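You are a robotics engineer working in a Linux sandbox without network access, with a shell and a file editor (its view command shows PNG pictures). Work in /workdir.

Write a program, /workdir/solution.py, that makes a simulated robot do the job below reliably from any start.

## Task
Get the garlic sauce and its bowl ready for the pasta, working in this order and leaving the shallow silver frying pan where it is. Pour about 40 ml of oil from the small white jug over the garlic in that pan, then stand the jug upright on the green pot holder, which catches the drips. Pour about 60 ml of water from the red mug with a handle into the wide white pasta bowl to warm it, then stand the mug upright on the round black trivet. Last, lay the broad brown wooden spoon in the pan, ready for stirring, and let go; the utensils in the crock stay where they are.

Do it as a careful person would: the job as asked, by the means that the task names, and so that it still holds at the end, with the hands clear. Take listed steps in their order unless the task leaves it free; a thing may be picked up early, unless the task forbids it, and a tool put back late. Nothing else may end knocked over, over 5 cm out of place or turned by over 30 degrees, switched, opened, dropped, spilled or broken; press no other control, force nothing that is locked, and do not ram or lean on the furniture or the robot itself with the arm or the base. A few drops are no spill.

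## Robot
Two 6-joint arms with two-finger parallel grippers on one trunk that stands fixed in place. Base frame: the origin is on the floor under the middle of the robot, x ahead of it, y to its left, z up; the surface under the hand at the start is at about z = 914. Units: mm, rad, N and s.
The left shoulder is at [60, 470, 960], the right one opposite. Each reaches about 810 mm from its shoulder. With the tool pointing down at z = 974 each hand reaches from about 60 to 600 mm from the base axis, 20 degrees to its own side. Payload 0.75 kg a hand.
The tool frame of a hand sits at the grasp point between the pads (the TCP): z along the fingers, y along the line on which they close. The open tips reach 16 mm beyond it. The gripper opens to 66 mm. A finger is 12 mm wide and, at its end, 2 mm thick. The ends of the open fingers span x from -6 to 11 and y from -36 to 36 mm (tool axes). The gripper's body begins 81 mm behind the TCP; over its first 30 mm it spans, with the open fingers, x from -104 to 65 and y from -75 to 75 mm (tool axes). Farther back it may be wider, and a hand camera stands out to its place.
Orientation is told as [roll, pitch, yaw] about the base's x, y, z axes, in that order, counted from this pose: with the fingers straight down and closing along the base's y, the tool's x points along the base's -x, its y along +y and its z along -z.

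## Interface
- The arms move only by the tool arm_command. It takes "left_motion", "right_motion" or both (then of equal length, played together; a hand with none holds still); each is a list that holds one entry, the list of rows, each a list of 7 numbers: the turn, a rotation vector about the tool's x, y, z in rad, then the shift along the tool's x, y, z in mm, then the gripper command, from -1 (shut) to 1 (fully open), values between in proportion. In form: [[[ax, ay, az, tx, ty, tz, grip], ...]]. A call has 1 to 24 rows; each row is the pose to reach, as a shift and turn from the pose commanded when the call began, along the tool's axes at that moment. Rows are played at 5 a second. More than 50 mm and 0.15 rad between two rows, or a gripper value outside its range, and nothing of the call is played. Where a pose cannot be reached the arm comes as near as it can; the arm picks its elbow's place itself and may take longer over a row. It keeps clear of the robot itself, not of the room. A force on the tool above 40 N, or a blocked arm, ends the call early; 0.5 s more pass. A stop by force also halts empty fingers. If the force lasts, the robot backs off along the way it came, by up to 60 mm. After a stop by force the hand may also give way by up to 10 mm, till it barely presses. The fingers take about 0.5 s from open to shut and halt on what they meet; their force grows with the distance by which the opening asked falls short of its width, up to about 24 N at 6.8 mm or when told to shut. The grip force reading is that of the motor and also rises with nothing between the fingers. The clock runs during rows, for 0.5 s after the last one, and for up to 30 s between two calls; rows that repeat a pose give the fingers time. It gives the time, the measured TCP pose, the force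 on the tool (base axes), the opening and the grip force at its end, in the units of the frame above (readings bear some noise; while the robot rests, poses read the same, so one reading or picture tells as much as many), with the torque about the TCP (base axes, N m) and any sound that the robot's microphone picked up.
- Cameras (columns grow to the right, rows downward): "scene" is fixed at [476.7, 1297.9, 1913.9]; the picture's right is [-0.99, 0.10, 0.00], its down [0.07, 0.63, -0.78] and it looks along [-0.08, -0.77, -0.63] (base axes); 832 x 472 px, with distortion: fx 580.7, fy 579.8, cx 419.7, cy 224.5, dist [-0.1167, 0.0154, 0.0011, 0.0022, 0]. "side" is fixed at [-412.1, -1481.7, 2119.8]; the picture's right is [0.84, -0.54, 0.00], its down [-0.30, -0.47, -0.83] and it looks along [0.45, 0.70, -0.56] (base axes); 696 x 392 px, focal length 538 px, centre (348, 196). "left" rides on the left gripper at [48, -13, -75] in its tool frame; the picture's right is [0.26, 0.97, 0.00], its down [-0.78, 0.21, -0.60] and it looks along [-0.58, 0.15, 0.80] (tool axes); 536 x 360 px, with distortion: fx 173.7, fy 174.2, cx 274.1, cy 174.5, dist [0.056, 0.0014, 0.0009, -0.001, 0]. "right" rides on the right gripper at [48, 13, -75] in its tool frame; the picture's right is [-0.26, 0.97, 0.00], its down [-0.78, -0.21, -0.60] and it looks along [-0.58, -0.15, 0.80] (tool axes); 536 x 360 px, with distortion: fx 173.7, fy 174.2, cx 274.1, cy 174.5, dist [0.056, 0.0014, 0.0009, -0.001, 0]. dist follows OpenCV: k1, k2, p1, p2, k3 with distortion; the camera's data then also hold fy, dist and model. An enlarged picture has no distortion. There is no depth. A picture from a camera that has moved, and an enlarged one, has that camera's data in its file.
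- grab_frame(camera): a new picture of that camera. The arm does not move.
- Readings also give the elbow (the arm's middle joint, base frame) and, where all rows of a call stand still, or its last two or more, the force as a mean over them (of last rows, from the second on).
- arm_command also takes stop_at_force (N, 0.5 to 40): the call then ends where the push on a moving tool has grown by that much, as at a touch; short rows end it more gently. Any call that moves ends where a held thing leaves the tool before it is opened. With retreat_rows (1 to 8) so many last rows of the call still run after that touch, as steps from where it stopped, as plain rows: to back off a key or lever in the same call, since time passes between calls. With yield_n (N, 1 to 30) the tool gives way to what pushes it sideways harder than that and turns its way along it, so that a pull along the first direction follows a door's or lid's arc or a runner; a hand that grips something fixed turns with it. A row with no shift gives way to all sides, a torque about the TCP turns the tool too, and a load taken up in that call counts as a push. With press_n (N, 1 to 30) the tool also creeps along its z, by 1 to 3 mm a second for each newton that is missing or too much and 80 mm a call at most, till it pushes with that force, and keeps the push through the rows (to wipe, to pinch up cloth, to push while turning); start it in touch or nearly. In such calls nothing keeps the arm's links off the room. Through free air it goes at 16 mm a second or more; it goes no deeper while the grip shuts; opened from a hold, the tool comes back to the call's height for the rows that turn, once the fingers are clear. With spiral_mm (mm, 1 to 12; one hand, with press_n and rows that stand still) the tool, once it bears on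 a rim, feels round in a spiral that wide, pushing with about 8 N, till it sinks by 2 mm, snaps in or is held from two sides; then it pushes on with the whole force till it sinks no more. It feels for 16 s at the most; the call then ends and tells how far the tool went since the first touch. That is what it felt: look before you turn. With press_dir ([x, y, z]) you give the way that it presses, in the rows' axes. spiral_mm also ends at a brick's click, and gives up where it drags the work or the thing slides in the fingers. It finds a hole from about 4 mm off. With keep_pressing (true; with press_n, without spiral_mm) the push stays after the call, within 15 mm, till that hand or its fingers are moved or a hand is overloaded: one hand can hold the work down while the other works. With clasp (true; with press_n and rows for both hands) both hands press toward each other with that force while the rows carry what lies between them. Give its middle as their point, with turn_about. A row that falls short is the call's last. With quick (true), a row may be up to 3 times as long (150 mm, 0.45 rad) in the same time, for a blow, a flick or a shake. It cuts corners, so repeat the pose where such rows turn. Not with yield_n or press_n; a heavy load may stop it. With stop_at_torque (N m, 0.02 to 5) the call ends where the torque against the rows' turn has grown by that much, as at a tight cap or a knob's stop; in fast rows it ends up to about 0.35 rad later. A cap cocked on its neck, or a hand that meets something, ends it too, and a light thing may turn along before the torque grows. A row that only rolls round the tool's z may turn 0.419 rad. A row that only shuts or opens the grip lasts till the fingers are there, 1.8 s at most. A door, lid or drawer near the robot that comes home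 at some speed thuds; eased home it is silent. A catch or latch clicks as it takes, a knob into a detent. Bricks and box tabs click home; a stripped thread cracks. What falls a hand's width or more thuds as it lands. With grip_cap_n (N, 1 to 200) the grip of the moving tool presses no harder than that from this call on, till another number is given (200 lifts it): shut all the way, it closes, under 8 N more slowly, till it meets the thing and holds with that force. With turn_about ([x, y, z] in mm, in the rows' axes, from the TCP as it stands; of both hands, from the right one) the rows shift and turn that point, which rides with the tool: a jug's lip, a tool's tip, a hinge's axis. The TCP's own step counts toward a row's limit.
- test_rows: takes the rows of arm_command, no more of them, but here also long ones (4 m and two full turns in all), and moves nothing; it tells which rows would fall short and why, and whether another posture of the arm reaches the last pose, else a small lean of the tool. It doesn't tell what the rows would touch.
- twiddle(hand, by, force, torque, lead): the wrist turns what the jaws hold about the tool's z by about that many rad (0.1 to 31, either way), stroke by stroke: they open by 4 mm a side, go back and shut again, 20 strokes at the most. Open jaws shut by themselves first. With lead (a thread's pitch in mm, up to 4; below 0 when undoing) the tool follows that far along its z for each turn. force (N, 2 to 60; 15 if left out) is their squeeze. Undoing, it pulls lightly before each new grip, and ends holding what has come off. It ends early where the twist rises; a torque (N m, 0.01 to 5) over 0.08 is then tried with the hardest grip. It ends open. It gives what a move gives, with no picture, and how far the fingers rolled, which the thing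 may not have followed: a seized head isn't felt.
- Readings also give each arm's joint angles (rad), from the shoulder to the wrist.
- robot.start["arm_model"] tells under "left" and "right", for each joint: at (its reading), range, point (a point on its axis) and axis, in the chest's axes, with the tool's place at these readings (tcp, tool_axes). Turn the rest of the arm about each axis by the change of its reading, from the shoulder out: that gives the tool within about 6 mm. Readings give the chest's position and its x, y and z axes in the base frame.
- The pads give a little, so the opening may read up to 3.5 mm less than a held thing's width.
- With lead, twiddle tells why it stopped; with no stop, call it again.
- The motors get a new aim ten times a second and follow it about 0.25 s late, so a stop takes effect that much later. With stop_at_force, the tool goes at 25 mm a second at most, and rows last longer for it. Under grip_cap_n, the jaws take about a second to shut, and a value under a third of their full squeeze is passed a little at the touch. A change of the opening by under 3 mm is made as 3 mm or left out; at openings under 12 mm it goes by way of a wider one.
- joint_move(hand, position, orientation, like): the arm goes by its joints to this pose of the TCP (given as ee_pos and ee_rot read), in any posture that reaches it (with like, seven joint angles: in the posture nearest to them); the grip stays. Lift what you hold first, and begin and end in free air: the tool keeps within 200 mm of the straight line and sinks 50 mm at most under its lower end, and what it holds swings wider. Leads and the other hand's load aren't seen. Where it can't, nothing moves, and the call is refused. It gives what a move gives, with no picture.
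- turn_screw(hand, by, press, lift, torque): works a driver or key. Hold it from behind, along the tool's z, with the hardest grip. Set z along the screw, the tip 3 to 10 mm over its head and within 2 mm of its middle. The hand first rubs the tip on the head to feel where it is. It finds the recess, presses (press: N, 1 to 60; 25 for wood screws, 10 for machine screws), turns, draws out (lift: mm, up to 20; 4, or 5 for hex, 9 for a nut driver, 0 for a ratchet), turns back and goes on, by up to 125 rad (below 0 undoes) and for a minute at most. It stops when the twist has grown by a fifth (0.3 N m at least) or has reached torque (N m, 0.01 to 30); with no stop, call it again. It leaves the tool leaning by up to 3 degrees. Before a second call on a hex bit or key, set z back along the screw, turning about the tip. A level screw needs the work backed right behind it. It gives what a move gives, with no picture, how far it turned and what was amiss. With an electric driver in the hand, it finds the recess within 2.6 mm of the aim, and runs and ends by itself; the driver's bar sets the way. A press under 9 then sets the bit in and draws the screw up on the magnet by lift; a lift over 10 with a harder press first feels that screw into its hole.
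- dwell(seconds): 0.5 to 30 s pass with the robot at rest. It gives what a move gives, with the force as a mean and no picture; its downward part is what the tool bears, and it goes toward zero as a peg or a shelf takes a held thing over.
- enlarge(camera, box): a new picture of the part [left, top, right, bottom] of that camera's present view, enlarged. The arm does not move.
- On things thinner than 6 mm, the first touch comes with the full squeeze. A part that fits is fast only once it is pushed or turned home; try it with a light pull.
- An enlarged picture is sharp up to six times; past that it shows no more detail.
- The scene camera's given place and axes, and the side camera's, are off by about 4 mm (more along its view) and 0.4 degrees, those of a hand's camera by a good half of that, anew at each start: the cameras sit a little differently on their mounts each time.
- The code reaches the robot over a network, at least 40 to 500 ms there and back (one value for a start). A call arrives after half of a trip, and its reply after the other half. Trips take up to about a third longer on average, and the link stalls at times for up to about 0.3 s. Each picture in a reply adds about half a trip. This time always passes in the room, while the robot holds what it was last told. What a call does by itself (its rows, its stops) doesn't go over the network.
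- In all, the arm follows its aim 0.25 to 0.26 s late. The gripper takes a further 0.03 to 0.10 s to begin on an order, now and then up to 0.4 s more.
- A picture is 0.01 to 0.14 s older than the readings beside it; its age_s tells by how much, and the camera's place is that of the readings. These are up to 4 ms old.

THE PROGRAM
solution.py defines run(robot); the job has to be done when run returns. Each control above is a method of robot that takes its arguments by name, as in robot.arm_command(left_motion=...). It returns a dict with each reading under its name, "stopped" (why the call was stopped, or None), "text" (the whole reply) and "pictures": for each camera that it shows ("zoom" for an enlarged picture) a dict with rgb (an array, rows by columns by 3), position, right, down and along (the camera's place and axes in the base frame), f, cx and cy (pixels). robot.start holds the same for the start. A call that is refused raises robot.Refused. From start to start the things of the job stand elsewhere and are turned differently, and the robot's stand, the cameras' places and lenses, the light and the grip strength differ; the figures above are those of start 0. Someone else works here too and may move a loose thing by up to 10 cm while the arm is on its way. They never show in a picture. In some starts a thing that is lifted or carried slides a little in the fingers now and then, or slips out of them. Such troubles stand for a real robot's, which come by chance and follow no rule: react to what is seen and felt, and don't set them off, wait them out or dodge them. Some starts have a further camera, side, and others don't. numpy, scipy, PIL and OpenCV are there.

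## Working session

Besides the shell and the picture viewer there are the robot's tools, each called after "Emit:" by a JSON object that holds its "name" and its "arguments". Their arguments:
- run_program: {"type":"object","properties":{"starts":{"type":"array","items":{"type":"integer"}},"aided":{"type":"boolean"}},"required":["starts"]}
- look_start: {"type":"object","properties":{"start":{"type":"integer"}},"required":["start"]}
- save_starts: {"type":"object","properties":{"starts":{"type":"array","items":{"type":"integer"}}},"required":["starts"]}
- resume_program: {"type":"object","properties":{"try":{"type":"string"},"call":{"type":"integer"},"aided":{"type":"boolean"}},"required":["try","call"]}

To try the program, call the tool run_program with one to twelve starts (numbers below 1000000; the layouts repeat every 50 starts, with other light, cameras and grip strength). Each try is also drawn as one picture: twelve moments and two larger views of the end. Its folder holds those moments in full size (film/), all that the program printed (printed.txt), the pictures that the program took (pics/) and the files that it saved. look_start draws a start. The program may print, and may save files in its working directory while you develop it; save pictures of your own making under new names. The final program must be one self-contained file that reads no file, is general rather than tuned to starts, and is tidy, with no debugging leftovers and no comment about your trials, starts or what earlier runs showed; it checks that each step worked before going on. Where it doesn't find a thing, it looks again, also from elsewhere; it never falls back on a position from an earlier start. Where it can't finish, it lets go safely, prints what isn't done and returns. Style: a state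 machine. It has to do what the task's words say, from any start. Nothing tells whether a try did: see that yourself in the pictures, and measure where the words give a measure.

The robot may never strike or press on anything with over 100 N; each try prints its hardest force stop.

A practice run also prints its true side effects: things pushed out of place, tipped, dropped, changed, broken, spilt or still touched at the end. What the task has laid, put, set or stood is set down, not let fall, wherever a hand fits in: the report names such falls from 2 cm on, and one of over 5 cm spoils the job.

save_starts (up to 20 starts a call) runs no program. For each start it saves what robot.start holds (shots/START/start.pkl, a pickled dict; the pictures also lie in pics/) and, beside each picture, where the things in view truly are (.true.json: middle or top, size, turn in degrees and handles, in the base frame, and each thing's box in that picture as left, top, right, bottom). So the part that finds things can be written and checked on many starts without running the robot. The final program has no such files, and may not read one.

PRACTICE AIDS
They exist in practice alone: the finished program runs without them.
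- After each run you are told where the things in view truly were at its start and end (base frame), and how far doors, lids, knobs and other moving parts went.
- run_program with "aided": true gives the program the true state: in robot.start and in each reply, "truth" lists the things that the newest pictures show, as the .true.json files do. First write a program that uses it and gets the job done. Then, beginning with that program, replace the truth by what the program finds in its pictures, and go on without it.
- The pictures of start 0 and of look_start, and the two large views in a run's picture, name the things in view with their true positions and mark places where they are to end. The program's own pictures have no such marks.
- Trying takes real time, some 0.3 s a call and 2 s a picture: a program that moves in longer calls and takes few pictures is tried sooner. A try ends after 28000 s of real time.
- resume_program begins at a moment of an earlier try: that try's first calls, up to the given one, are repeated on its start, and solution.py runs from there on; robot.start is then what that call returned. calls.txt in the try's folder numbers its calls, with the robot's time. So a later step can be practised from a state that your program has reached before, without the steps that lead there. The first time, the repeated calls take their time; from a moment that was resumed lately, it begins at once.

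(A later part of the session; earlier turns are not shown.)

View /workdir/runs/068_start515/film.png

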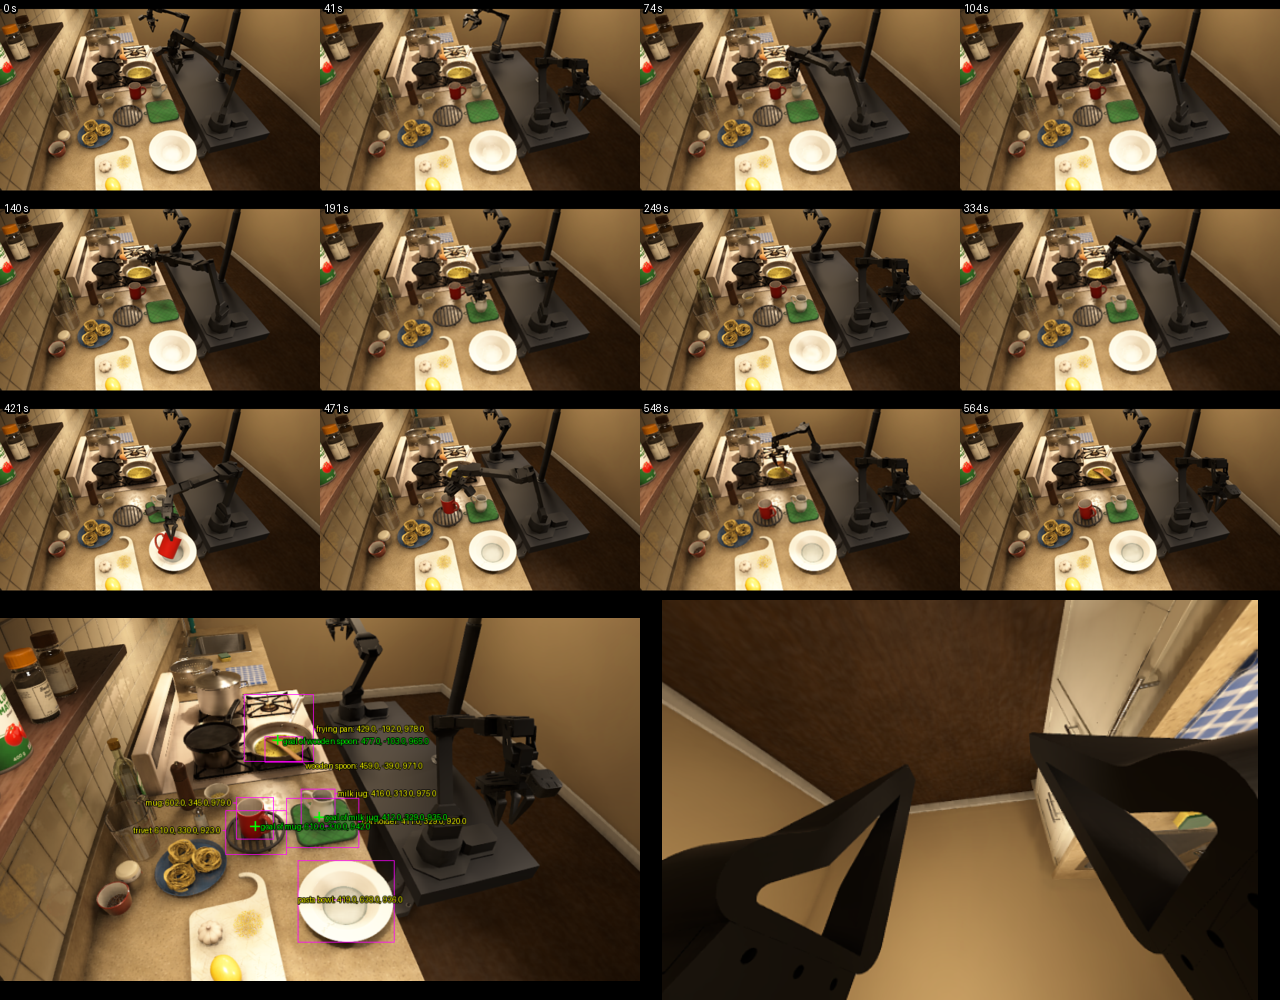

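Emit:
{"name": "run_program", "arguments": {"starts": [520,521,522,523,524,525,526,527,528,529]}}

```text
start 520: the program ran to its end; ended at 560 s after 394 calls; force stops 0; side effects: none; picture: runs/069_start520/film.png
truly, at the start (base frame, mm): milk jug middle [404.0, 221.0, 964.0], turned 166.0 degrees; frying pan middle [429.0, -142.0, 978.0], turned -118.0 degrees; pot holder middle [410.0, 380.0, 920.0], turned -90.0 degrees; mug middle [571.0, 210.0, 961.0], turned -7.0 degrees; pasta bowl middle [410.0, 697.0, 936.0], turned -64.0 degrees; trivet middle [610.0, 380.0, 923.0], turned -90.0 degrees; wooden spoon middle [588.0, -444.0, 943.0], turned -90.0 degrees; burner grate middle [472.0, -488.0, 922.0], turned -90.0 degrees; front right burner knob middle [303.0, -469.0, 838.0], turned to 0.0 degrees (shut 0.0, open 165.0); back right burner knob middle [303.0, -569.0, 838.0], turned to 0.0 degrees (shut 0.0, open 165.0); oven knob middle [303.0, -267.0, 838.0], turned to 0.0 degrees (shut 0.0, open 265.0); stock pot lid middle [699.0, -488.0, 1094.0], turned 0.0 degrees; stock pot middle [699.0, -488.0, 1003.0], turned 0.0 degrees; back left burner knob middle [303.0, 35.0, 838.0], turned to 0.0 degrees (shut 0.0, open 165.0)
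truly, at the end (base frame, mm): milk jug middle [417.0, 391.0, 974.0], turned 30.0 degrees; frying pan middle [429.0, -142.0, 978.0], turned -118.0 degrees; pot holder middle [410.0, 380.0, 920.0], turned -90.0 degrees; mug middle [621.0, 393.0, 979.0], turned 60.0 degrees; pasta bowl middle [410.0, 697.0, 936.0], turned -64.0 degrees; trivet middle [610.0, 380.0, 923.0], turned -90.0 degrees; wooden spoon middle [505.0, 19.0, 973.0], turned 61.0 degrees
truly, parts that move: front right burner knob turns from 0 (shut) to 165 (open) degrees: 0 at the start, 0 to 0 on the way, 0 at the end; back right burner knob turns from 0 (shut) to 165 (open) degrees: 0 at the start, 0 to 0 on the way, 0 at the end; oven knob turns from 0 (shut) to 265 (open) degrees: 0 at the start, 0 to 0 on the way, 0 at the end; back left burner knob turns from 0 (shut) to 165 (open) degrees: 0 at the start, 0 to 0 on the way, 0 at the end; front left burner knob turns from 0 (shut) to 165 (open) degrees: 0 at the start, 0 to 0 on the way, 0 at the end
TAKE: the left arm stopped in row 10 (left hand): the held thing left the tool; the commanded pose is now the measured one
About 38 ml of oil were poured into the pan.
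About 56 ml of water were poured into the bowl.

start 521: the program ran to its end; ended at 464 s after 329 calls; force stops 0; side effects: none; picture: runs/069_start521/film.png
truly, at the start (base frame, mm): milk jug middle [423.0, 221.0, 964.0], turned -1.0 degrees; frying pan middle [479.0, -142.0, 978.0], turned -118.0 degrees; pot holder middle [460.0, 380.0, 920.0], turned -90.0 degrees; mug middle [580.0, 202.0, 961.0], turned -90.0 degrees; pasta bowl middle [494.0, 621.0, 936.0], turned 176.0 degrees; trivet middle [660.0, 380.0, 923.0], turned -90.0 degrees; wooden spoon middle [638.0, -444.0, 943.0], turned -90.0 degrees; burner grate middle [522.0, -488.0, 922.0], turned -90.0 degrees; front right burner knob middle [353.0, -469.0, 838.0], turned to 0.0 degrees (shut 0.0, open 165.0); back right burner knob middle [353.0, -569.0, 838.0], turned to 0.0 degrees (shut 0.0, open 165.0); oven knob middle [353.0, -267.0, 838.0], turned to 0.0 degrees (shut 0.0, open 265.0); back left burner knob middle [353.0, 35.0, 838.0], turned to 0.0 degrees (shut 0.0, open 165.0)
truly, at the end (base frame, mm): milk jug middle [462.0, 365.0, 975.0], turned -44.0 degrees; frying pan middle [479.0, -142.0, 978.0], turned -118.0 degrees; pot holder middle [461.0, 380.0, 920.0], turned -90.0 degrees; mug middle [656.0, 372.0, 979.0], turned -44.0 degrees; pasta bowl middle [494.0, 621.0, 936.0], turned 176.0 degrees; trivet middle [660.0, 380.0, 923.0], turned -90.0 degrees; wooden spoon middle [559.0, 2.0, 971.0], turned 60.0 degrees; back right burner knob middle [353.0, -569.0, 838.0], turned to 0.0 degrees (shut 0.0, open 165.0)
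truly, parts that move: front right burner knob turns from 0 (shut) to 165 (open) degrees: 0 at the start, 0 to 0 on the way, 0 at the end; back right burner knob turns from 0 (shut) to 165 (open) degrees: 0 at the start, 0 to 0 on the way, 0 at the end; oven knob turns from 0 (shut) to 265 (open) degrees: 0 at the start, 0 to 0 on the way, 0 at the end; back left burner knob turns from 0 (shut) to 165 (open) degrees: 0 at the start, 0 to 0 on the way, 0 at the end; front left burner knob turns from 0 (shut) to 165 (open) degrees: 0 at the start, 0 to 0 on the way, 0 at the end; second drawer slides from 0 (shut) to 575 (open) mm: 0 at the start, 0 to 0 on the way, 0 at the end
About 39 ml of oil were poured into the pan.
About 59 ml of water were poured into the bowl.

start 522: the program ran to its end; ended at 483 s after 356 calls; force stops 0; side effects: none; picture: runs/069_start522/film.png
truly, at the start (base frame, mm): milk jug middle [346.0, 202.0, 964.0], turned -96.0 degrees; frying pan middle [429.0, -142.0, 978.0], turned -118.0 degrees; pot holder middle [410.0, 380.0, 920.0], turned -90.0 degrees; mug middle [593.0, 205.0, 961.0], turned 10.0 degrees; pasta bowl middle [421.0, 635.0, 936.0], turned -14.0 degrees; trivet middle [610.0, 380.0, 923.0], turned -90.0 degrees; wooden spoon middle [588.0, -444.0, 943.0], turned -90.0 degrees; burner grate middle [472.0, -488.0, 922.0], turned -90.0 degrees; front right burner knob middle [303.0, -469.0, 838.0], turned to 0.0 degrees (shut 0.0, open 165.0); back right burner knob middle [303.0, -569.0, 838.0], turned to 0.0 degrees (shut 0.0, open 165.0); oven knob middle [303.0, -267.0, 838.0], turned to 0.0 degrees (shut 0.0, open 265.0); back left burner knob middle [303.0, 35.0, 838.0], turned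 to 0.0 degrees (shut 0.0, open 165.0); stock pot lid middle [699.0, -488.0, 1094.0], turned 0.0 degrees; burner grate middle [472.0, -50.0, 922.0], turned -90.0 degrees; stock pot middle [699.0, -488.0, 1003.0], turned 0.0 degrees; front left burner knob middle [303.0, -65.0, 838.0], turned to 0.0 degrees (shut 0.0, open 165.0)
truly, at the end (base frame, mm): milk jug middle [404.0, 364.0, 975.0], turned -75.0 degrees; frying pan middle [429.0, -142.0, 978.0], turned -118.0 degrees; pot holder middle [410.0, 379.0, 920.0], turned -90.0 degrees; mug middle [615.0, 390.0, 979.0], turned 30.0 degrees; pasta bowl middle [421.0, 635.0, 936.0], turned -14.0 degrees; trivet middle [610.0, 380.0, 923.0], turned -90.0 degrees; wooden spoon middle [508.0, 5.0, 971.0], turned 59.0 degrees
truly, parts that move: front right burner knob turns from 0 (shut) to 165 (open) degrees: 0 at the start, 0 to 0 on the way, 0 at the end; back right burner knob turns from 0 (shut) to 165 (open) degrees: 0 at the start, 0 to 0 on the way, 0 at the end; oven knob turns from 0 (shut) to 265 (open) degrees: 0 at the start, 0 to 0 on the way, 0 at the end; back left burner knob turns from 0 (shut) to 165 (open) degrees: 0 at the start, 0 to 0 on the way, 0 at the end; front left burner knob turns from 0 (shut) to 165 (open) degrees: 0 at the start, 0 to 0 on the way, 0 at the end
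TAKE: the jug is not where it was
About 42 ml of oil were poured into the pan.
About 62 ml of water were poured into the bowl.

start 523: the program ran to its end; ended at 372 s after 323 calls; force stops 0; side effects: none; picture: runs/069_start523/film.png
truly, at the start (base frame, mm): milk jug middle [352.0, 159.0, 964.0], turned -151.0 degrees; frying pan middle [429.0, -192.0, 978.0], turned -118.0 degrees; pot holder middle [410.0, 330.0, 920.0], turned -90.0 degrees; mug middle [571.0, 153.0, 961.0], turned -167.0 degrees; pasta bowl middle [417.0, 673.0, 936.0], turned -170.0 degrees; trivet middle [610.0, 330.0, 923.0], turned -90.0 degrees; wooden spoon middle [588.0, -494.0, 943.0], turned -90.0 degrees; burner grate middle [472.0, -538.0, 922.0], turned -90.0 degrees; front right burner knob middle [303.0, -519.0, 838.0], turned to 0.0 degrees (shut 0.0, open 165.0); back right burner knob middle [303.0, -619.0, 838.0], turned to 0.0 degrees (shut 0.0, open 165.0); oven knob middle [303.0, -317.0, 838.0], turned to 0.0 degrees (shut 0.0, open 265.0); stock pot lid middle [699.0, -538.0, 1094.0], turned 0.0 degrees; back left burner knob middle [303.0, -15.0, 838.0], turned to 0.0 degrees (shut 0.0, open 165.0); stock pot middle [699.0, -538.0, 1003.0], turned 0.0 degrees; burner grate middle [472.0, -100.0, 922.0], turned -90.0 degrees
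truly, at the end (base frame, mm): milk jug middle [409.0, 328.0, 974.0], turned -46.0 degrees; frying pan middle [429.0, -192.0, 978.0], turned -118.0 degrees; pot holder middle [410.0, 329.0, 920.0], turned -90.0 degrees; mug middle [594.0, 329.0, 979.0], turned -150.0 degrees; pasta bowl middle [417.0, 673.0, 936.0], turned -170.0 degrees; trivet middle [610.0, 330.0, 923.0], turned -90.0 degrees; wooden spoon middle [457.0, -39.0, 971.0], turned 105.0 degrees; back right burner knob middle [303.0, -619.0, 838.0], turned to 0.0 degrees (shut 0.0, open 165.0); front right burner knob middle [303.0, -519.0, 838.0], turned to 0.0 degrees (shut 0.0, open 165.0)
truly, parts that move: front right burner knob turns from 0 (shut) to 165 (open) degrees: 0 at the start, 0 to 0 on the way, 0 at the end; back right burner knob turns from 0 (shut) to 165 (open) degrees: 0 at the start, 0 to 0 on the way, 0 at the end; oven knob turns from 0 (shut) to 265 (open) degrees: 0 at the start, 0 to 0 on the way, 0 at the end; back left burner knob turns from 0 (shut) to 165 (open) degrees: 0 at the start, 0 to 0 on the way, 0 at the end; front left burner knob turns from 0 (shut) to 165 (open) degrees: 0 at the start, 0 to 0 on the way, 0 at the end; top drawer slides from 0 (shut) to 575 (open) mm: 0 at the start, 0 to 0 on the way, 0 at the end; second drawer slides from 0 (shut) to 575 (open) mm: 0 at the start, 0 to 0 on the way, 0 at the end
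About 39 ml of oil were poured into the pan.
About 58 ml of water were poured into the bowl.

start 524: the program ran to its end; ended at 726 s after 562 calls; force stops 0; side effects: mug broken; spilled 34 ml or g; mug was dropped, not set down; something was spilt; picture: runs/069_start524/film.png
truly, at the start (base frame, mm): milk jug middle [377.0, 7.0, 964.0], turned -92.0 degrees; frying pan middle [479.0, -342.0, 978.0], turned -118.0 degrees; pot holder middle [460.0, 180.0, 920.0], turned -90.0 degrees; mug middle [584.0, 18.0, 961.0], turned -1.0 degrees; pasta bowl middle [468.0, 450.0, 936.0], turned 2.0 degrees; trivet middle [660.0, 180.0, 923.0], turned -90.0 degrees; wooden spoon middle [638.0, -644.0, 943.0], turned -90.0 degrees; back left burner knob middle [353.0, -165.0, 838.0], turned to 0.0 degrees (shut 0.0, open 165.0); front left burner knob middle [353.0, -265.0, 838.0], turned to 0.0 degrees (shut 0.0, open 165.0); burner grate middle [522.0, -250.0, 922.0], turned -90.0 degrees
truly, at the end (base frame, mm): milk jug middle [463.0, 178.0, 974.0], turned -15.0 degrees; frying pan middle [479.0, -342.0, 978.0], turned -118.0 degrees; pot holder middle [461.0, 179.0, 920.0], turned -90.0 degrees; mug middle [7326.0, -20226.0, -60038.0], turned 6.0 degrees; pasta bowl middle [468.0, 450.0, 936.0], turned 2.0 degrees; trivet middle [660.0, 180.0, 923.0], turned -90.0 degrees; wooden spoon middle [638.0, -644.0, 943.0], turned -90.0 degrees; front right burner knob middle [353.0, -669.0, 838.0], turned to 0.0 degrees (shut 0.0, open 165.0); back right burner knob middle [353.0, -769.0, 838.0], turned to 0.0 degrees (shut 0.0, open 165.0)
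truly, parts that move: back left burner knob turns from 0 (shut) to 165 (open) degrees: 0 at the start, 0 to 0 on the way, 0 at the end; front left burner knob turns from 0 (shut) to 165 (open) degrees: 0 at the start, 0 to 0 on the way, 0 at the end; oven knob turns from 0 (shut) to 265 (open) degrees: 0 at the start, 0 to 0 on the way, 0 at the end; front right burner knob turns from 0 (shut) to 165 (open) degrees: 0 at the start, 0 to 0 on the way, 0 at the end; back right burner knob turns from 0 (shut) to 165 (open) degrees: 0 at the start, 0 to 0 on the way, 0 at the end; top drawer slides from 0 (shut) to 575 (open) mm: 0 at the start, 0 to 0 on the way, 0 at the end; second drawer slides from 0 (shut) to 575 (open) mm: 0 at the start, 0 to 0 on the way, 0 at the end
About 39 ml of oil were poured into the pan.
About 56 ml of water were poured into the bowl.
CARRY: the left arm stopped in row 23 (left hand): the held thing left the tool; the commanded pose is now the measured one
SURVEY: the mug was not found
SURVEY: the mug was not found
Not done: the mug is not known to rest on the trivet.
Not done: the spoon is not known to rest on the pan.

start 525: the program ran to its end; ended at 723 s after 437 calls; force stops 0; side effects: none; picture: runs/069_start525/film.png
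truly, at the start (base frame, mm): milk jug middle [380.0, 53.0, 964.0], turned 16.0 degrees; frying pan middle [429.0, -292.0, 978.0], turned -118.0 degrees; pot holder middle [410.0, 230.0, 920.0], turned -90.0 degrees; mug middle [554.0, 77.0, 961.0], turned 1.0 degrees; pasta bowl middle [413.0, 499.0, 936.0], turned -109.0 degrees; trivet middle [610.0, 230.0, 923.0], turned -90.0 degrees; wooden spoon middle [588.0, -594.0, 943.0], turned -90.0 degrees; oven knob middle [303.0, -417.0, 838.0], turned to 0.0 degrees (shut 0.0, open 265.0); burner grate middle [472.0, -638.0, 922.0], turned -90.0 degrees; front right burner knob middle [303.0, -619.0, 838.0], turned to 0.0 degrees (shut 0.0, open 165.0); burner grate middle [472.0, -200.0, 922.0], turned -90.0 degrees; back right burner knob middle [303.0, -719.0, 838.0], turned to 0.0 degrees (shut 0.0, open 165.0); front left burner knob middle [303.0, -215.0, 838.0], turned to 0.0 degrees (shut 0.0, open 165.0); back left burner knob middle [303.0, -115.0, 838.0], turned to 0.0 degrees (shut 0.0, open 165.0); stock pot lid middle [699.0, -638.0, 1094.0], turned 0.0 degrees
truly, at the end (base frame, mm): milk jug middle [393.0, 208.0, 975.0], turned -105.0 degrees; frying pan middle [429.0, -292.0, 978.0], turned -118.0 degrees; pot holder middle [412.0, 228.0, 920.0], turned -90.0 degrees; mug middle [621.0, 222.0, 979.0], turned 0.0 degrees; pasta bowl middle [413.0, 499.0, 936.0], turned -109.0 degrees; trivet middle [610.0, 230.0, 923.0], turned -90.0 degrees; wooden spoon middle [452.0, -137.0, 972.0], turned 105.0 degrees; back right burner knob middle [303.0, -719.0, 838.0], turned to 0.0 degrees (shut 0.0, open 165.0); front right burner knob middle [303.0, -619.0, 838.0], turned to 0.0 degrees (shut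 0.0, open 165.0)
truly, parts that move: oven knob turns from 0 (shut) to 265 (open) degrees: 0 at the start, 0 to 0 on the way, 0 at the end; front right burner knob turns from 0 (shut) to 165 (open) degrees: 0 at the start, 0 to 0 on the way, 0 at the end; back right burner knob turns from 0 (shut) to 165 (open) degrees: 0 at the start, 0 to 0 on the way, 0 at the end; front left burner knob turns from 0 (shut) to 165 (open) degrees: 0 at the start, 0 to 0 on the way, 0 at the end; back left burner knob turns from 0 (shut) to 165 (open) degrees: 0 at the start, 0 to 0 on the way, 0 at the end; top drawer slides from 0 (shut) to 575 (open) mm: 0 at the start, 0 to 0 on the way, 0 at the end
About 40 ml of oil were poured into the pan.
About 62 ml of water were poured into the bowl.

start 526: the program ran to its end; ended at 586 s after 332 calls; force stops 0; side effects: none; picture: runs/069_start526/film.png
truly, at the start (base frame, mm): milk jug middle [372.0, 100.0, 964.0], turned -87.0 degrees; frying pan middle [379.0, -242.0, 978.0], turned -118.0 degrees; pot holder middle [360.0, 280.0, 920.0], turned -90.0 degrees; mug middle [519.0, 116.0, 961.0], turned -162.0 degrees; pasta bowl middle [380.0, 548.0, 936.0], turned -77.0 degrees; trivet middle [560.0, 280.0, 923.0], turned -90.0 degrees; wooden spoon middle [538.0, -544.0, 943.0], turned -90.0 degrees; burner grate middle [422.0, -588.0, 922.0], turned -90.0 degrees; oven knob middle [253.0, -367.0, 838.0], turned to 0.0 degrees (shut 0.0, open 265.0); front right burner knob middle [253.0, -569.0, 838.0], turned to 0.0 degrees (shut 0.0, open 165.0); stock pot lid middle [649.0, -588.0, 1094.0], turned 0.0 degrees; back right burner knob middle [253.0, -669.0, 838.0], turned to 0.0 degrees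 (shut 0.0, open 165.0); stock pot middle [649.0, -588.0, 1003.0], turned 0.0 degrees; burner grate middle [422.0, -150.0, 922.0], turned -90.0 degrees; spoon rest middle [661.0, -398.0, 930.0], turned -1.0 degrees; back left burner knob middle [253.0, -65.0, 838.0], turned to 0.0 degrees (shut 0.0, open 165.0)
truly, at the end (base frame, mm): milk jug middle [361.0, 264.0, 975.0], turned -45.0 degrees; frying pan middle [379.0, -242.0, 978.0], turned -118.0 degrees; pot holder middle [361.0, 278.0, 920.0], turned -90.0 degrees; mug middle [542.0, 269.0, 979.0], turned -150.0 degrees; pasta bowl middle [380.0, 548.0, 936.0], turned -77.0 degrees; trivet middle [560.0, 280.0, 923.0], turned -90.0 degrees; wooden spoon middle [375.0, -109.0, 971.0], turned 134.0 degrees; back right burner knob middle [253.0, -669.0, 838.0], turned to 0.0 degrees (shut 0.0, open 165.0); front right burner knob middle [253.0, -569.0, 838.0], turned to 0.0 degrees (shut 0.0, open 165.0); burner grate middle [422.0, -588.0, 922.0], turned -90.0 degrees
truly, parts that move: oven knob turns from 0 (shut) to 265 (open) degrees: 0 at the start, 0 to 0 on the way, 0 at the end; front right burner knob turns from 0 (shut) to 165 (open) degrees: 0 at the start, 0 to 0 on the way, 0 at the end; back right burner knob turns from 0 (shut) to 165 (open) degrees: 0 at the start, 0 to 0 on the way, 0 at the end; back left burner knob turns from 0 (shut) to 165 (open) degrees: 0 at the start, 0 to 0 on the way, 0 at the end; front left burner knob turns from 0 (shut) to 165 (open) degrees: 0 at the start, 0 to 0 on the way, 0 at the end; hood light knob turns from 0 (shut) to 90 (open) degrees: 90 at the start, 90 to 90 on the way, 90 at the end
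About 40 ml of oil were poured into the pan.
About 57 ml of water were poured into the bowl.

start 527: the program ran to its end; ended at 631 s after 327 calls; force stops 1, the hardest at 40 N; side effects: mug tipped; spilled 22 ml or g; mug was dropped, not set down; something was spilt; picture: runs/069_start527/film.png
truly, at the start (base frame, mm): milk jug middle [400.0, 148.0, 964.0], turned -12.0 degrees; frying pan middle [429.0, -192.0, 978.0], turned -118.0 degrees; pot holder middle [384.0, 326.0, 920.0], turned 1.0 degrees; mug middle [554.0, 161.0, 961.0], turned -97.0 degrees; pasta bowl middle [420.0, 614.0, 936.0], turned -83.0 degrees; trivet middle [610.0, 330.0, 923.0], turned -90.0 degrees; wooden spoon middle [588.0, -494.0, 943.0], turned -90.0 degrees; burner grate middle [472.0, -538.0, 922.0], turned -90.0 degrees; front right burner knob middle [303.0, -519.0, 838.0], turned to 0.0 degrees (shut 0.0, open 165.0); back right burner knob middle [303.0, -619.0, 838.0], turned to 0.0 degrees (shut 0.0, open 165.0); oven knob middle [303.0, -317.0, 838.0], turned to 0.0 degrees (shut 0.0, open 265.0); stock pot lid middle [699.0, -538.0, 1094.0], turned 0.0 degrees; back left burner knob middle [303.0, -15.0, 838.0], turned to 0.0 degrees (shut 0.0, open 165.0); stock pot middle [699.0, -538.0, 1003.0], turned 0.0 degrees
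truly, at the end (base frame, mm): milk jug middle [397.0, 303.0, 974.0], turned -44.0 degrees; frying pan middle [429.0, -192.0, 978.0], turned -118.0 degrees; pot holder middle [385.0, 326.0, 920.0], turned 1.0 degrees; mug middle [644.0, 346.0, 963.0], turned -76.0 degrees; pasta bowl middle [420.0, 614.0, 936.0], turned -83.0 degrees; trivet middle [610.0, 330.0, 923.0], turned -90.0 degrees; wooden spoon middle [588.0, -494.0, 943.0], turned -90.0 degrees; back right burner knob middle [303.0, -619.0, 838.0], turned to 0.0 degrees (shut 0.0, open 165.0); front right burner knob middle [303.0, -519.0, 838.0], turned to 0.0 degrees (shut 0.0, open 165.0)
truly, parts that move: front right burner knob turns from 0 (shut) to 165 (open) degrees: 0 at the start, 0 to 0 on the way, 0 at the end; back right burner knob turns from 0 (shut) to 165 (open) degrees: 0 at the start, 0 to 0 on the way, 0 at the end; oven knob turns from 0 (shut) to 265 (open) degrees: 0 at the start, 0 to 0 on the way, 0 at the end; back left burner knob turns from 0 (shut) to 165 (open) degrees: 0 at the start, 0 to 0 on the way, 0 at the end; hood light knob turns from 0 (shut) to 90 (open) degrees: 90 at the start, 90 to 90 on the way, 90 at the end; front left burner knob turns from 0 (shut) to 165 (open) degrees: 0 at the start, 0 to 0 on the way, 0 at the end; top drawer slides from 0 (shut) to 575 (open) mm: 0 at the start, 0 to 0 on the way, 0 at the end; second drawer slides from 0 (shut) to 575 (open) mm: 0 at the start, 0 to 0 on the way, 0 at the end
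About 38 ml of oil were poured into the pan.
About 58 ml of water were poured into the bowl.
PLACE: the left arm stopped in row 2 (left hand): the force on the tool passed its limit at 40 N (the readings are from after the stop); the commanded pose is now the measured one
PLAN: no way was found for the mug
PLAN: no way was found for the mug
PLAN: no way was found for the mug
PLAN: no way was found for the mug
PLAN: no way was found for the mug
PLAN: no way was found for the mug
PLAN: no way was found for the mug
PLAN: no way was found for the mug
PLAN: no way was found for the mug
PLAN: no way was found for the mug
Not done: the mug is not known to rest on the trivet.
Not done: the spoon is not known to rest on the pan.

start 528: the program ran to its end; ended at 397 s after 337 calls; force stops 0; side effects: none; picture: runs/069_start528/film.png
truly, at the start (base frame, mm): milk jug middle [397.0, 173.0, 964.0], turned 176.0 degrees; frying pan middle [429.0, -192.0, 978.0], turned -118.0 degrees; pot holder middle [410.0, 330.0, 920.0], turned -90.0 degrees; mug middle [580.0, 158.0, 961.0], turned -18.0 degrees; pasta bowl middle [415.0, 610.0, 936.0], turned -96.0 degrees; trivet middle [610.0, 330.0, 923.0], turned -90.0 degrees; wooden spoon middle [588.0, -494.0, 943.0], turned -90.0 degrees; burner grate middle [472.0, -538.0, 922.0], turned -90.0 degrees; front right burner knob middle [303.0, -519.0, 838.0], turned to 0.0 degrees (shut 0.0, open 165.0); back right burner knob middle [303.0, -619.0, 838.0], turned to 0.0 degrees (shut 0.0, open 165.0); oven knob middle [303.0, -317.0, 838.0], turned to 0.0 degrees (shut 0.0, open 265.0); back left burner knob middle [303.0, -15.0, 838.0], turned to 0.0 degrees (shut 0.0, open 165.0); stock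 pot lid middle [699.0, -538.0, 1094.0], turned 0.0 degrees; burner grate middle [472.0, -100.0, 922.0], turned -90.0 degrees; stock pot middle [699.0, -538.0, 1003.0], turned 0.0 degrees
truly, at the end (base frame, mm): milk jug middle [407.0, 315.0, 975.0], turned -43.0 degrees; frying pan middle [429.0, -192.0, 978.0], turned -118.0 degrees; pot holder middle [410.0, 329.0, 920.0], turned -90.0 degrees; mug middle [624.0, 324.0, 979.0], turned -15.0 degrees; pasta bowl middle [415.0, 610.0, 936.0], turned -96.0 degrees; trivet middle [610.0, 330.0, 923.0], turned -90.0 degrees; wooden spoon middle [471.0, -41.0, 971.0], turned 90.0 degrees; front right burner knob middle [303.0, -519.0, 838.0], turned to 0.0 degrees (shut 0.0, open 165.0)
truly, parts that move: front right burner knob turns from 0 (shut) to 165 (open) degrees: 0 at the start, 0 to 0 on the way, 0 at the end; back right burner knob turns from 0 (shut) to 165 (open) degrees: 0 at the start, 0 to 0 on the way, 0 at the end; oven knob turns from 0 (shut) to 265 (open) degrees: 0 at the start, 0 to 0 on the way, 0 at the end; back left burner knob turns from 0 (shut) to 165 (open) degrees: 0 at the start, 0 to 0 on the way, 0 at the end; front left burner knob turns from 0 (shut) to 165 (open) degrees: 0 at the start, 0 to 0 on the way, 0 at the end; second drawer slides from 0 (shut) to 575 (open) mm: 0 at the start, 0 to 0 on the way, 0 at the end
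About 41 ml of oil were poured into the pan.
About 57 ml of water were poured into the bowl.

start 529: the program ran to its end; ended at 429 s after 333 calls; force stops 0; side effects: none; picture: runs/069_start529/film.png
truly, at the start (base frame, mm): milk jug middle [432.0, 158.0, 964.0], turned 92.0 degrees; frying pan middle [429.0, -192.0, 978.0], turned -118.0 degrees; pot holder middle [393.0, 355.0, 920.0], turned 88.0 degrees; mug middle [585.0, 172.0, 961.0], turned 15.0 degrees; pasta bowl middle [435.0, 628.0, 936.0], turned 85.0 degrees; trivet middle [610.0, 330.0, 923.0], turned -90.0 degrees; wooden spoon middle [588.0, -494.0, 943.0], turned -90.0 degrees; burner grate middle [472.0, -538.0, 922.0], turned -90.0 degrees; front right burner knob middle [303.0, -519.0, 838.0], turned to 0.0 degrees (shut 0.0, open 165.0); back right burner knob middle [303.0, -619.0, 838.0], turned to 0.0 degrees (shut 0.0, open 165.0); oven knob middle [303.0, -317.0, 838.0], turned to 0.0 degrees (shut 0.0, open 265.0); stock pot lid middle [699.0, -538.0, 1094.0], turned 0.0 degrees; stock pot middle [699.0, -538.0, 1003.0], turned 0.0 degrees
truly, at the end (base frame, mm): milk jug middle [417.0, 341.0, 974.0], turned -45.0 degrees; frying pan middle [429.0, -192.0, 978.0], turned -118.0 degrees; pot holder middle [393.0, 355.0, 920.0], turned 88.0 degrees; mug middle [607.0, 332.0, 979.0], turned -15.0 degrees; pasta bowl middle [435.0, 628.0, 936.0], turned 85.0 degrees; trivet middle [610.0, 330.0, 923.0], turned -90.0 degrees; wooden spoon middle [478.0, -35.0, 971.0], turned 90.0 degrees; back right burner knob middle [303.0, -619.0, 838.0], turned to 0.0 degrees (shut 0.0, open 165.0); front right burner knob middle [303.0, -519.0, 838.0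], turned to 0.0 degrees (shut 0.0, open 165.0)
truly, parts that move: front right burner knob turns from 0 (shut) to 165 (open) degrees: 0 at the start, 0 to 0 on the way, 0 at the end; back right burner knob turns from 0 (shut) to 165 (open) degrees: 0 at the start, 0 to 0 on the way, 0 at the end; oven knob turns from 0 (shut) to 265 (open) degrees: 0 at the start, 0 to 0 on the way, 0 at the end; front left burner knob turns from 0 (shut) to 165 (open) degrees: 0 at the start, 0 to 0 on the way, 0 at the end; back left burner knob turns from 0 (shut) to 165 (open) degrees: 0 at the start, 0 to 0 on the way, 0 at the end
About 42 ml of oil were poured into the pan.
About 59 ml of water were poured into the bowl.
```

View /workdir/runs/069_start527/film.png

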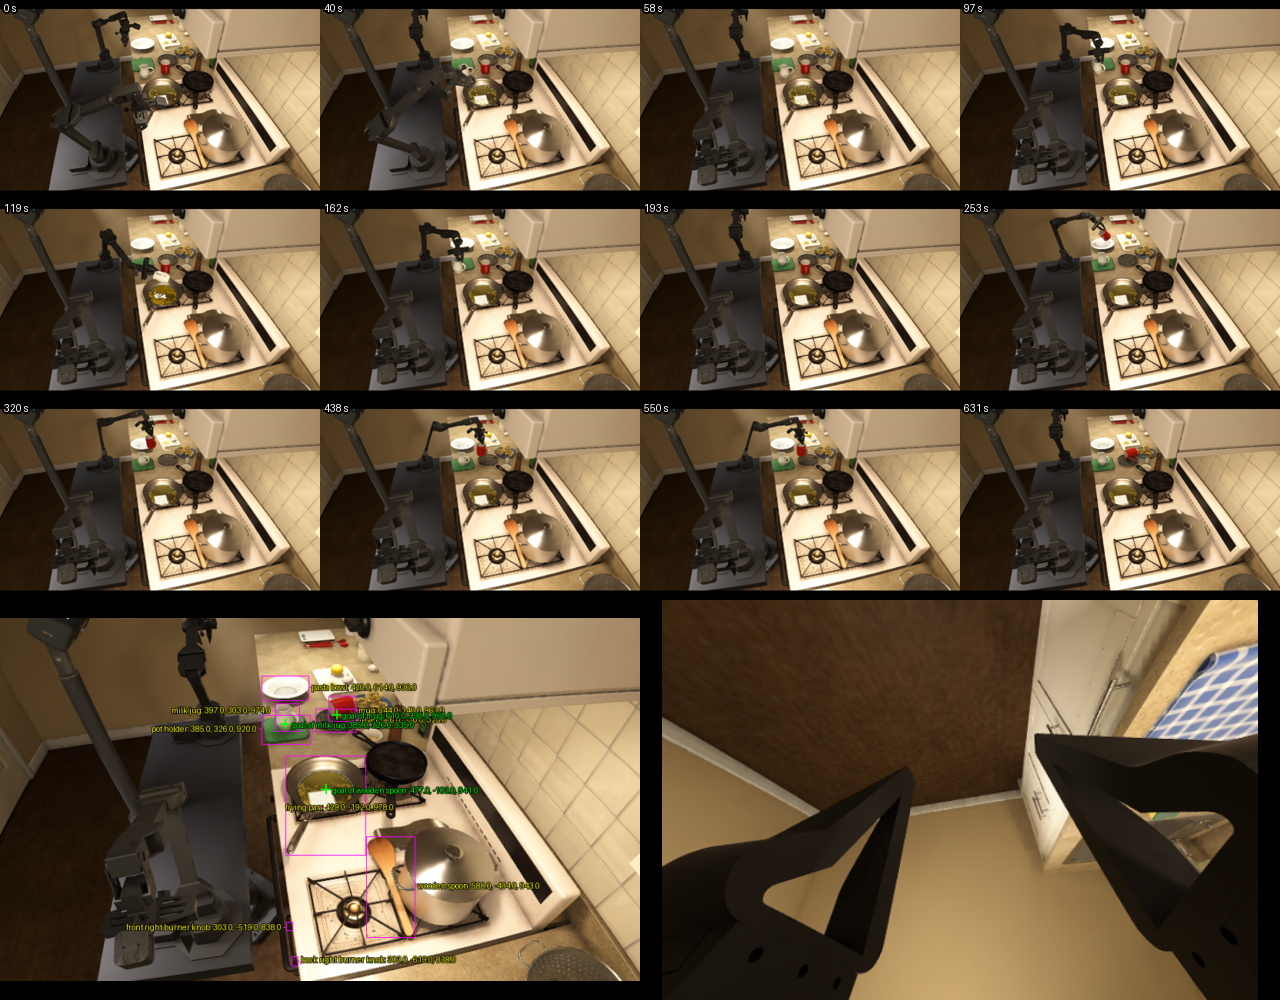

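```bash
cd /workdir/runs; tail -75 069_start527/calls.txt | awk '{printf "%s:%s:%s ", $1,$2,$4} END{print ""}'; ls 069_start527/pics/*.png | tail -50 | xargs -n1 basename | tr '\n' ' '; ls 069_start527 069_start527/film; cat 069_start527/pics/$(ls 069_start527/pics | grep left.json | tail -1)
```

```text
253:306.3:arm_command 254:306.4:grab_frame 255:306.8:enlarge 256:307.1:enlarge 257:307.9:enlarge 258:312.5:arm_command 259:312.6:grab_frame 260:313.0:enlarge 261:313.3:enlarge 262:319.6:arm_command 263:322.4:arm_command 264:322.6:grab_frame 265:323.0:enlarge 266:323.2:enlarge 267:324.0:grab_frame 268:324.3:grab_frame 269:324.5:grab_frame 270:327.2:arm_command 271:332.6:arm_command 272:338.3:arm_command 273:343.4:arm_command 274:344.9:arm_command 275:345.0:grab_frame 276:345.4:enlarge 277:345.7:enlarge 278:351.9:arm_command 279:357.4:arm_command 280:362.9:arm_command 281:366.4:arm_command 282:366.5:grab_frame 283:366.9:enlarge 284:367.2:enlarge 285:390.8:grab_frame 286:391.2:enlarge 287:391.4:enlarge 288:413.7:grab_frame 289:414.1:enlarge 290:414.4:enlarge 291:437.7:grab_frame 292:438.1:enlarge 293:438.4:enlarge 294:461.8:grab_frame 295:462.2:enlarge 296:462.4:enlarge 297:485.1:grab_frame 298:485.5:enlarge 299:485.8:enlarge 300:507.7:grab_frame 301:508.1:enlarge 302:508.4:enlarge 303:528.6:grab_frame 304:529.0:enlarge 305:529.2:enlarge 306:549.8:grab_frame 307:550.2:enlarge 308:550.4:enlarge 309:570.6:grab_frame 310:571.0:enlarge 311:571.3:enlarge 312:591.5:grab_frame 313:591.9:enlarge 314:592.1:enlarge 315:602.1:grab_frame 316:602.5:enlarge 317:602.7:enlarge 318:616.5:arm_command 319:617.6:arm_command 320:618.6:arm_command 321:619.7:arm_command 322:620.8:arm_command 323:621.9:arm_command 324:623.9:arm_command 325:626.7:arm_command 326:628.6:joint_move 327:630.5:joint_move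 
286_zoom.png 287_zoom.png 289_left.png 290_zoom.png 291_zoom.png 295_left.png 296_zoom.png 297_zoom.png 298_scene.png 299_side.png 300_left.png 307_left.png 308_zoom.png 309_zoom.png 315_left.png 316_zoom.png 317_zoom.png 318_left.png 320_zoom.png 321_zoom.png 322_left.png 324_zoom.png 325_zoom.png 326_left.png 328_zoom.png 329_zoom.png 330_left.png 332_zoom.png 333_zoom.png 334_left.png 335_zoom.png 336_zoom.png 337_left.png 339_zoom.png 340_zoom.png 341_left.png 342_zoom.png 343_zoom.png 344_left.png 346_zoom.png 347_zoom.png 348_left.png 349_zoom.png 350_zoom.png 351_left.png 353_zoom.png 354_zoom.png 355_left.png 356_zoom.png 357_zoom.png 069_start527:
calls.txt
film
film.png
pics
printed.txt
solution.py

069_start527/film:
00_0s.png
01_40s.png
02_58s.png
03_97s.png
04_119s.png
05_162s.png
06_193s.png
07_253s.png
08_320s.png
09_438s.png
10_550s.png
11_631s.png
{"position": [603.9, 370.1, 1150.0], "right": [-0.3012, -0.9534, 0.0169], "down": [-0.8561, 0.2781, 0.4354], "along": [-0.4199, 0.1166, -0.9], "f": 173.7, "cx": 274.1, "cy": 174.5, "fy": 174.2, "dist": [0.056, 0.0014, 0.0009, -0.001, 0], "model": "radial", "age_s": 0.04}
```

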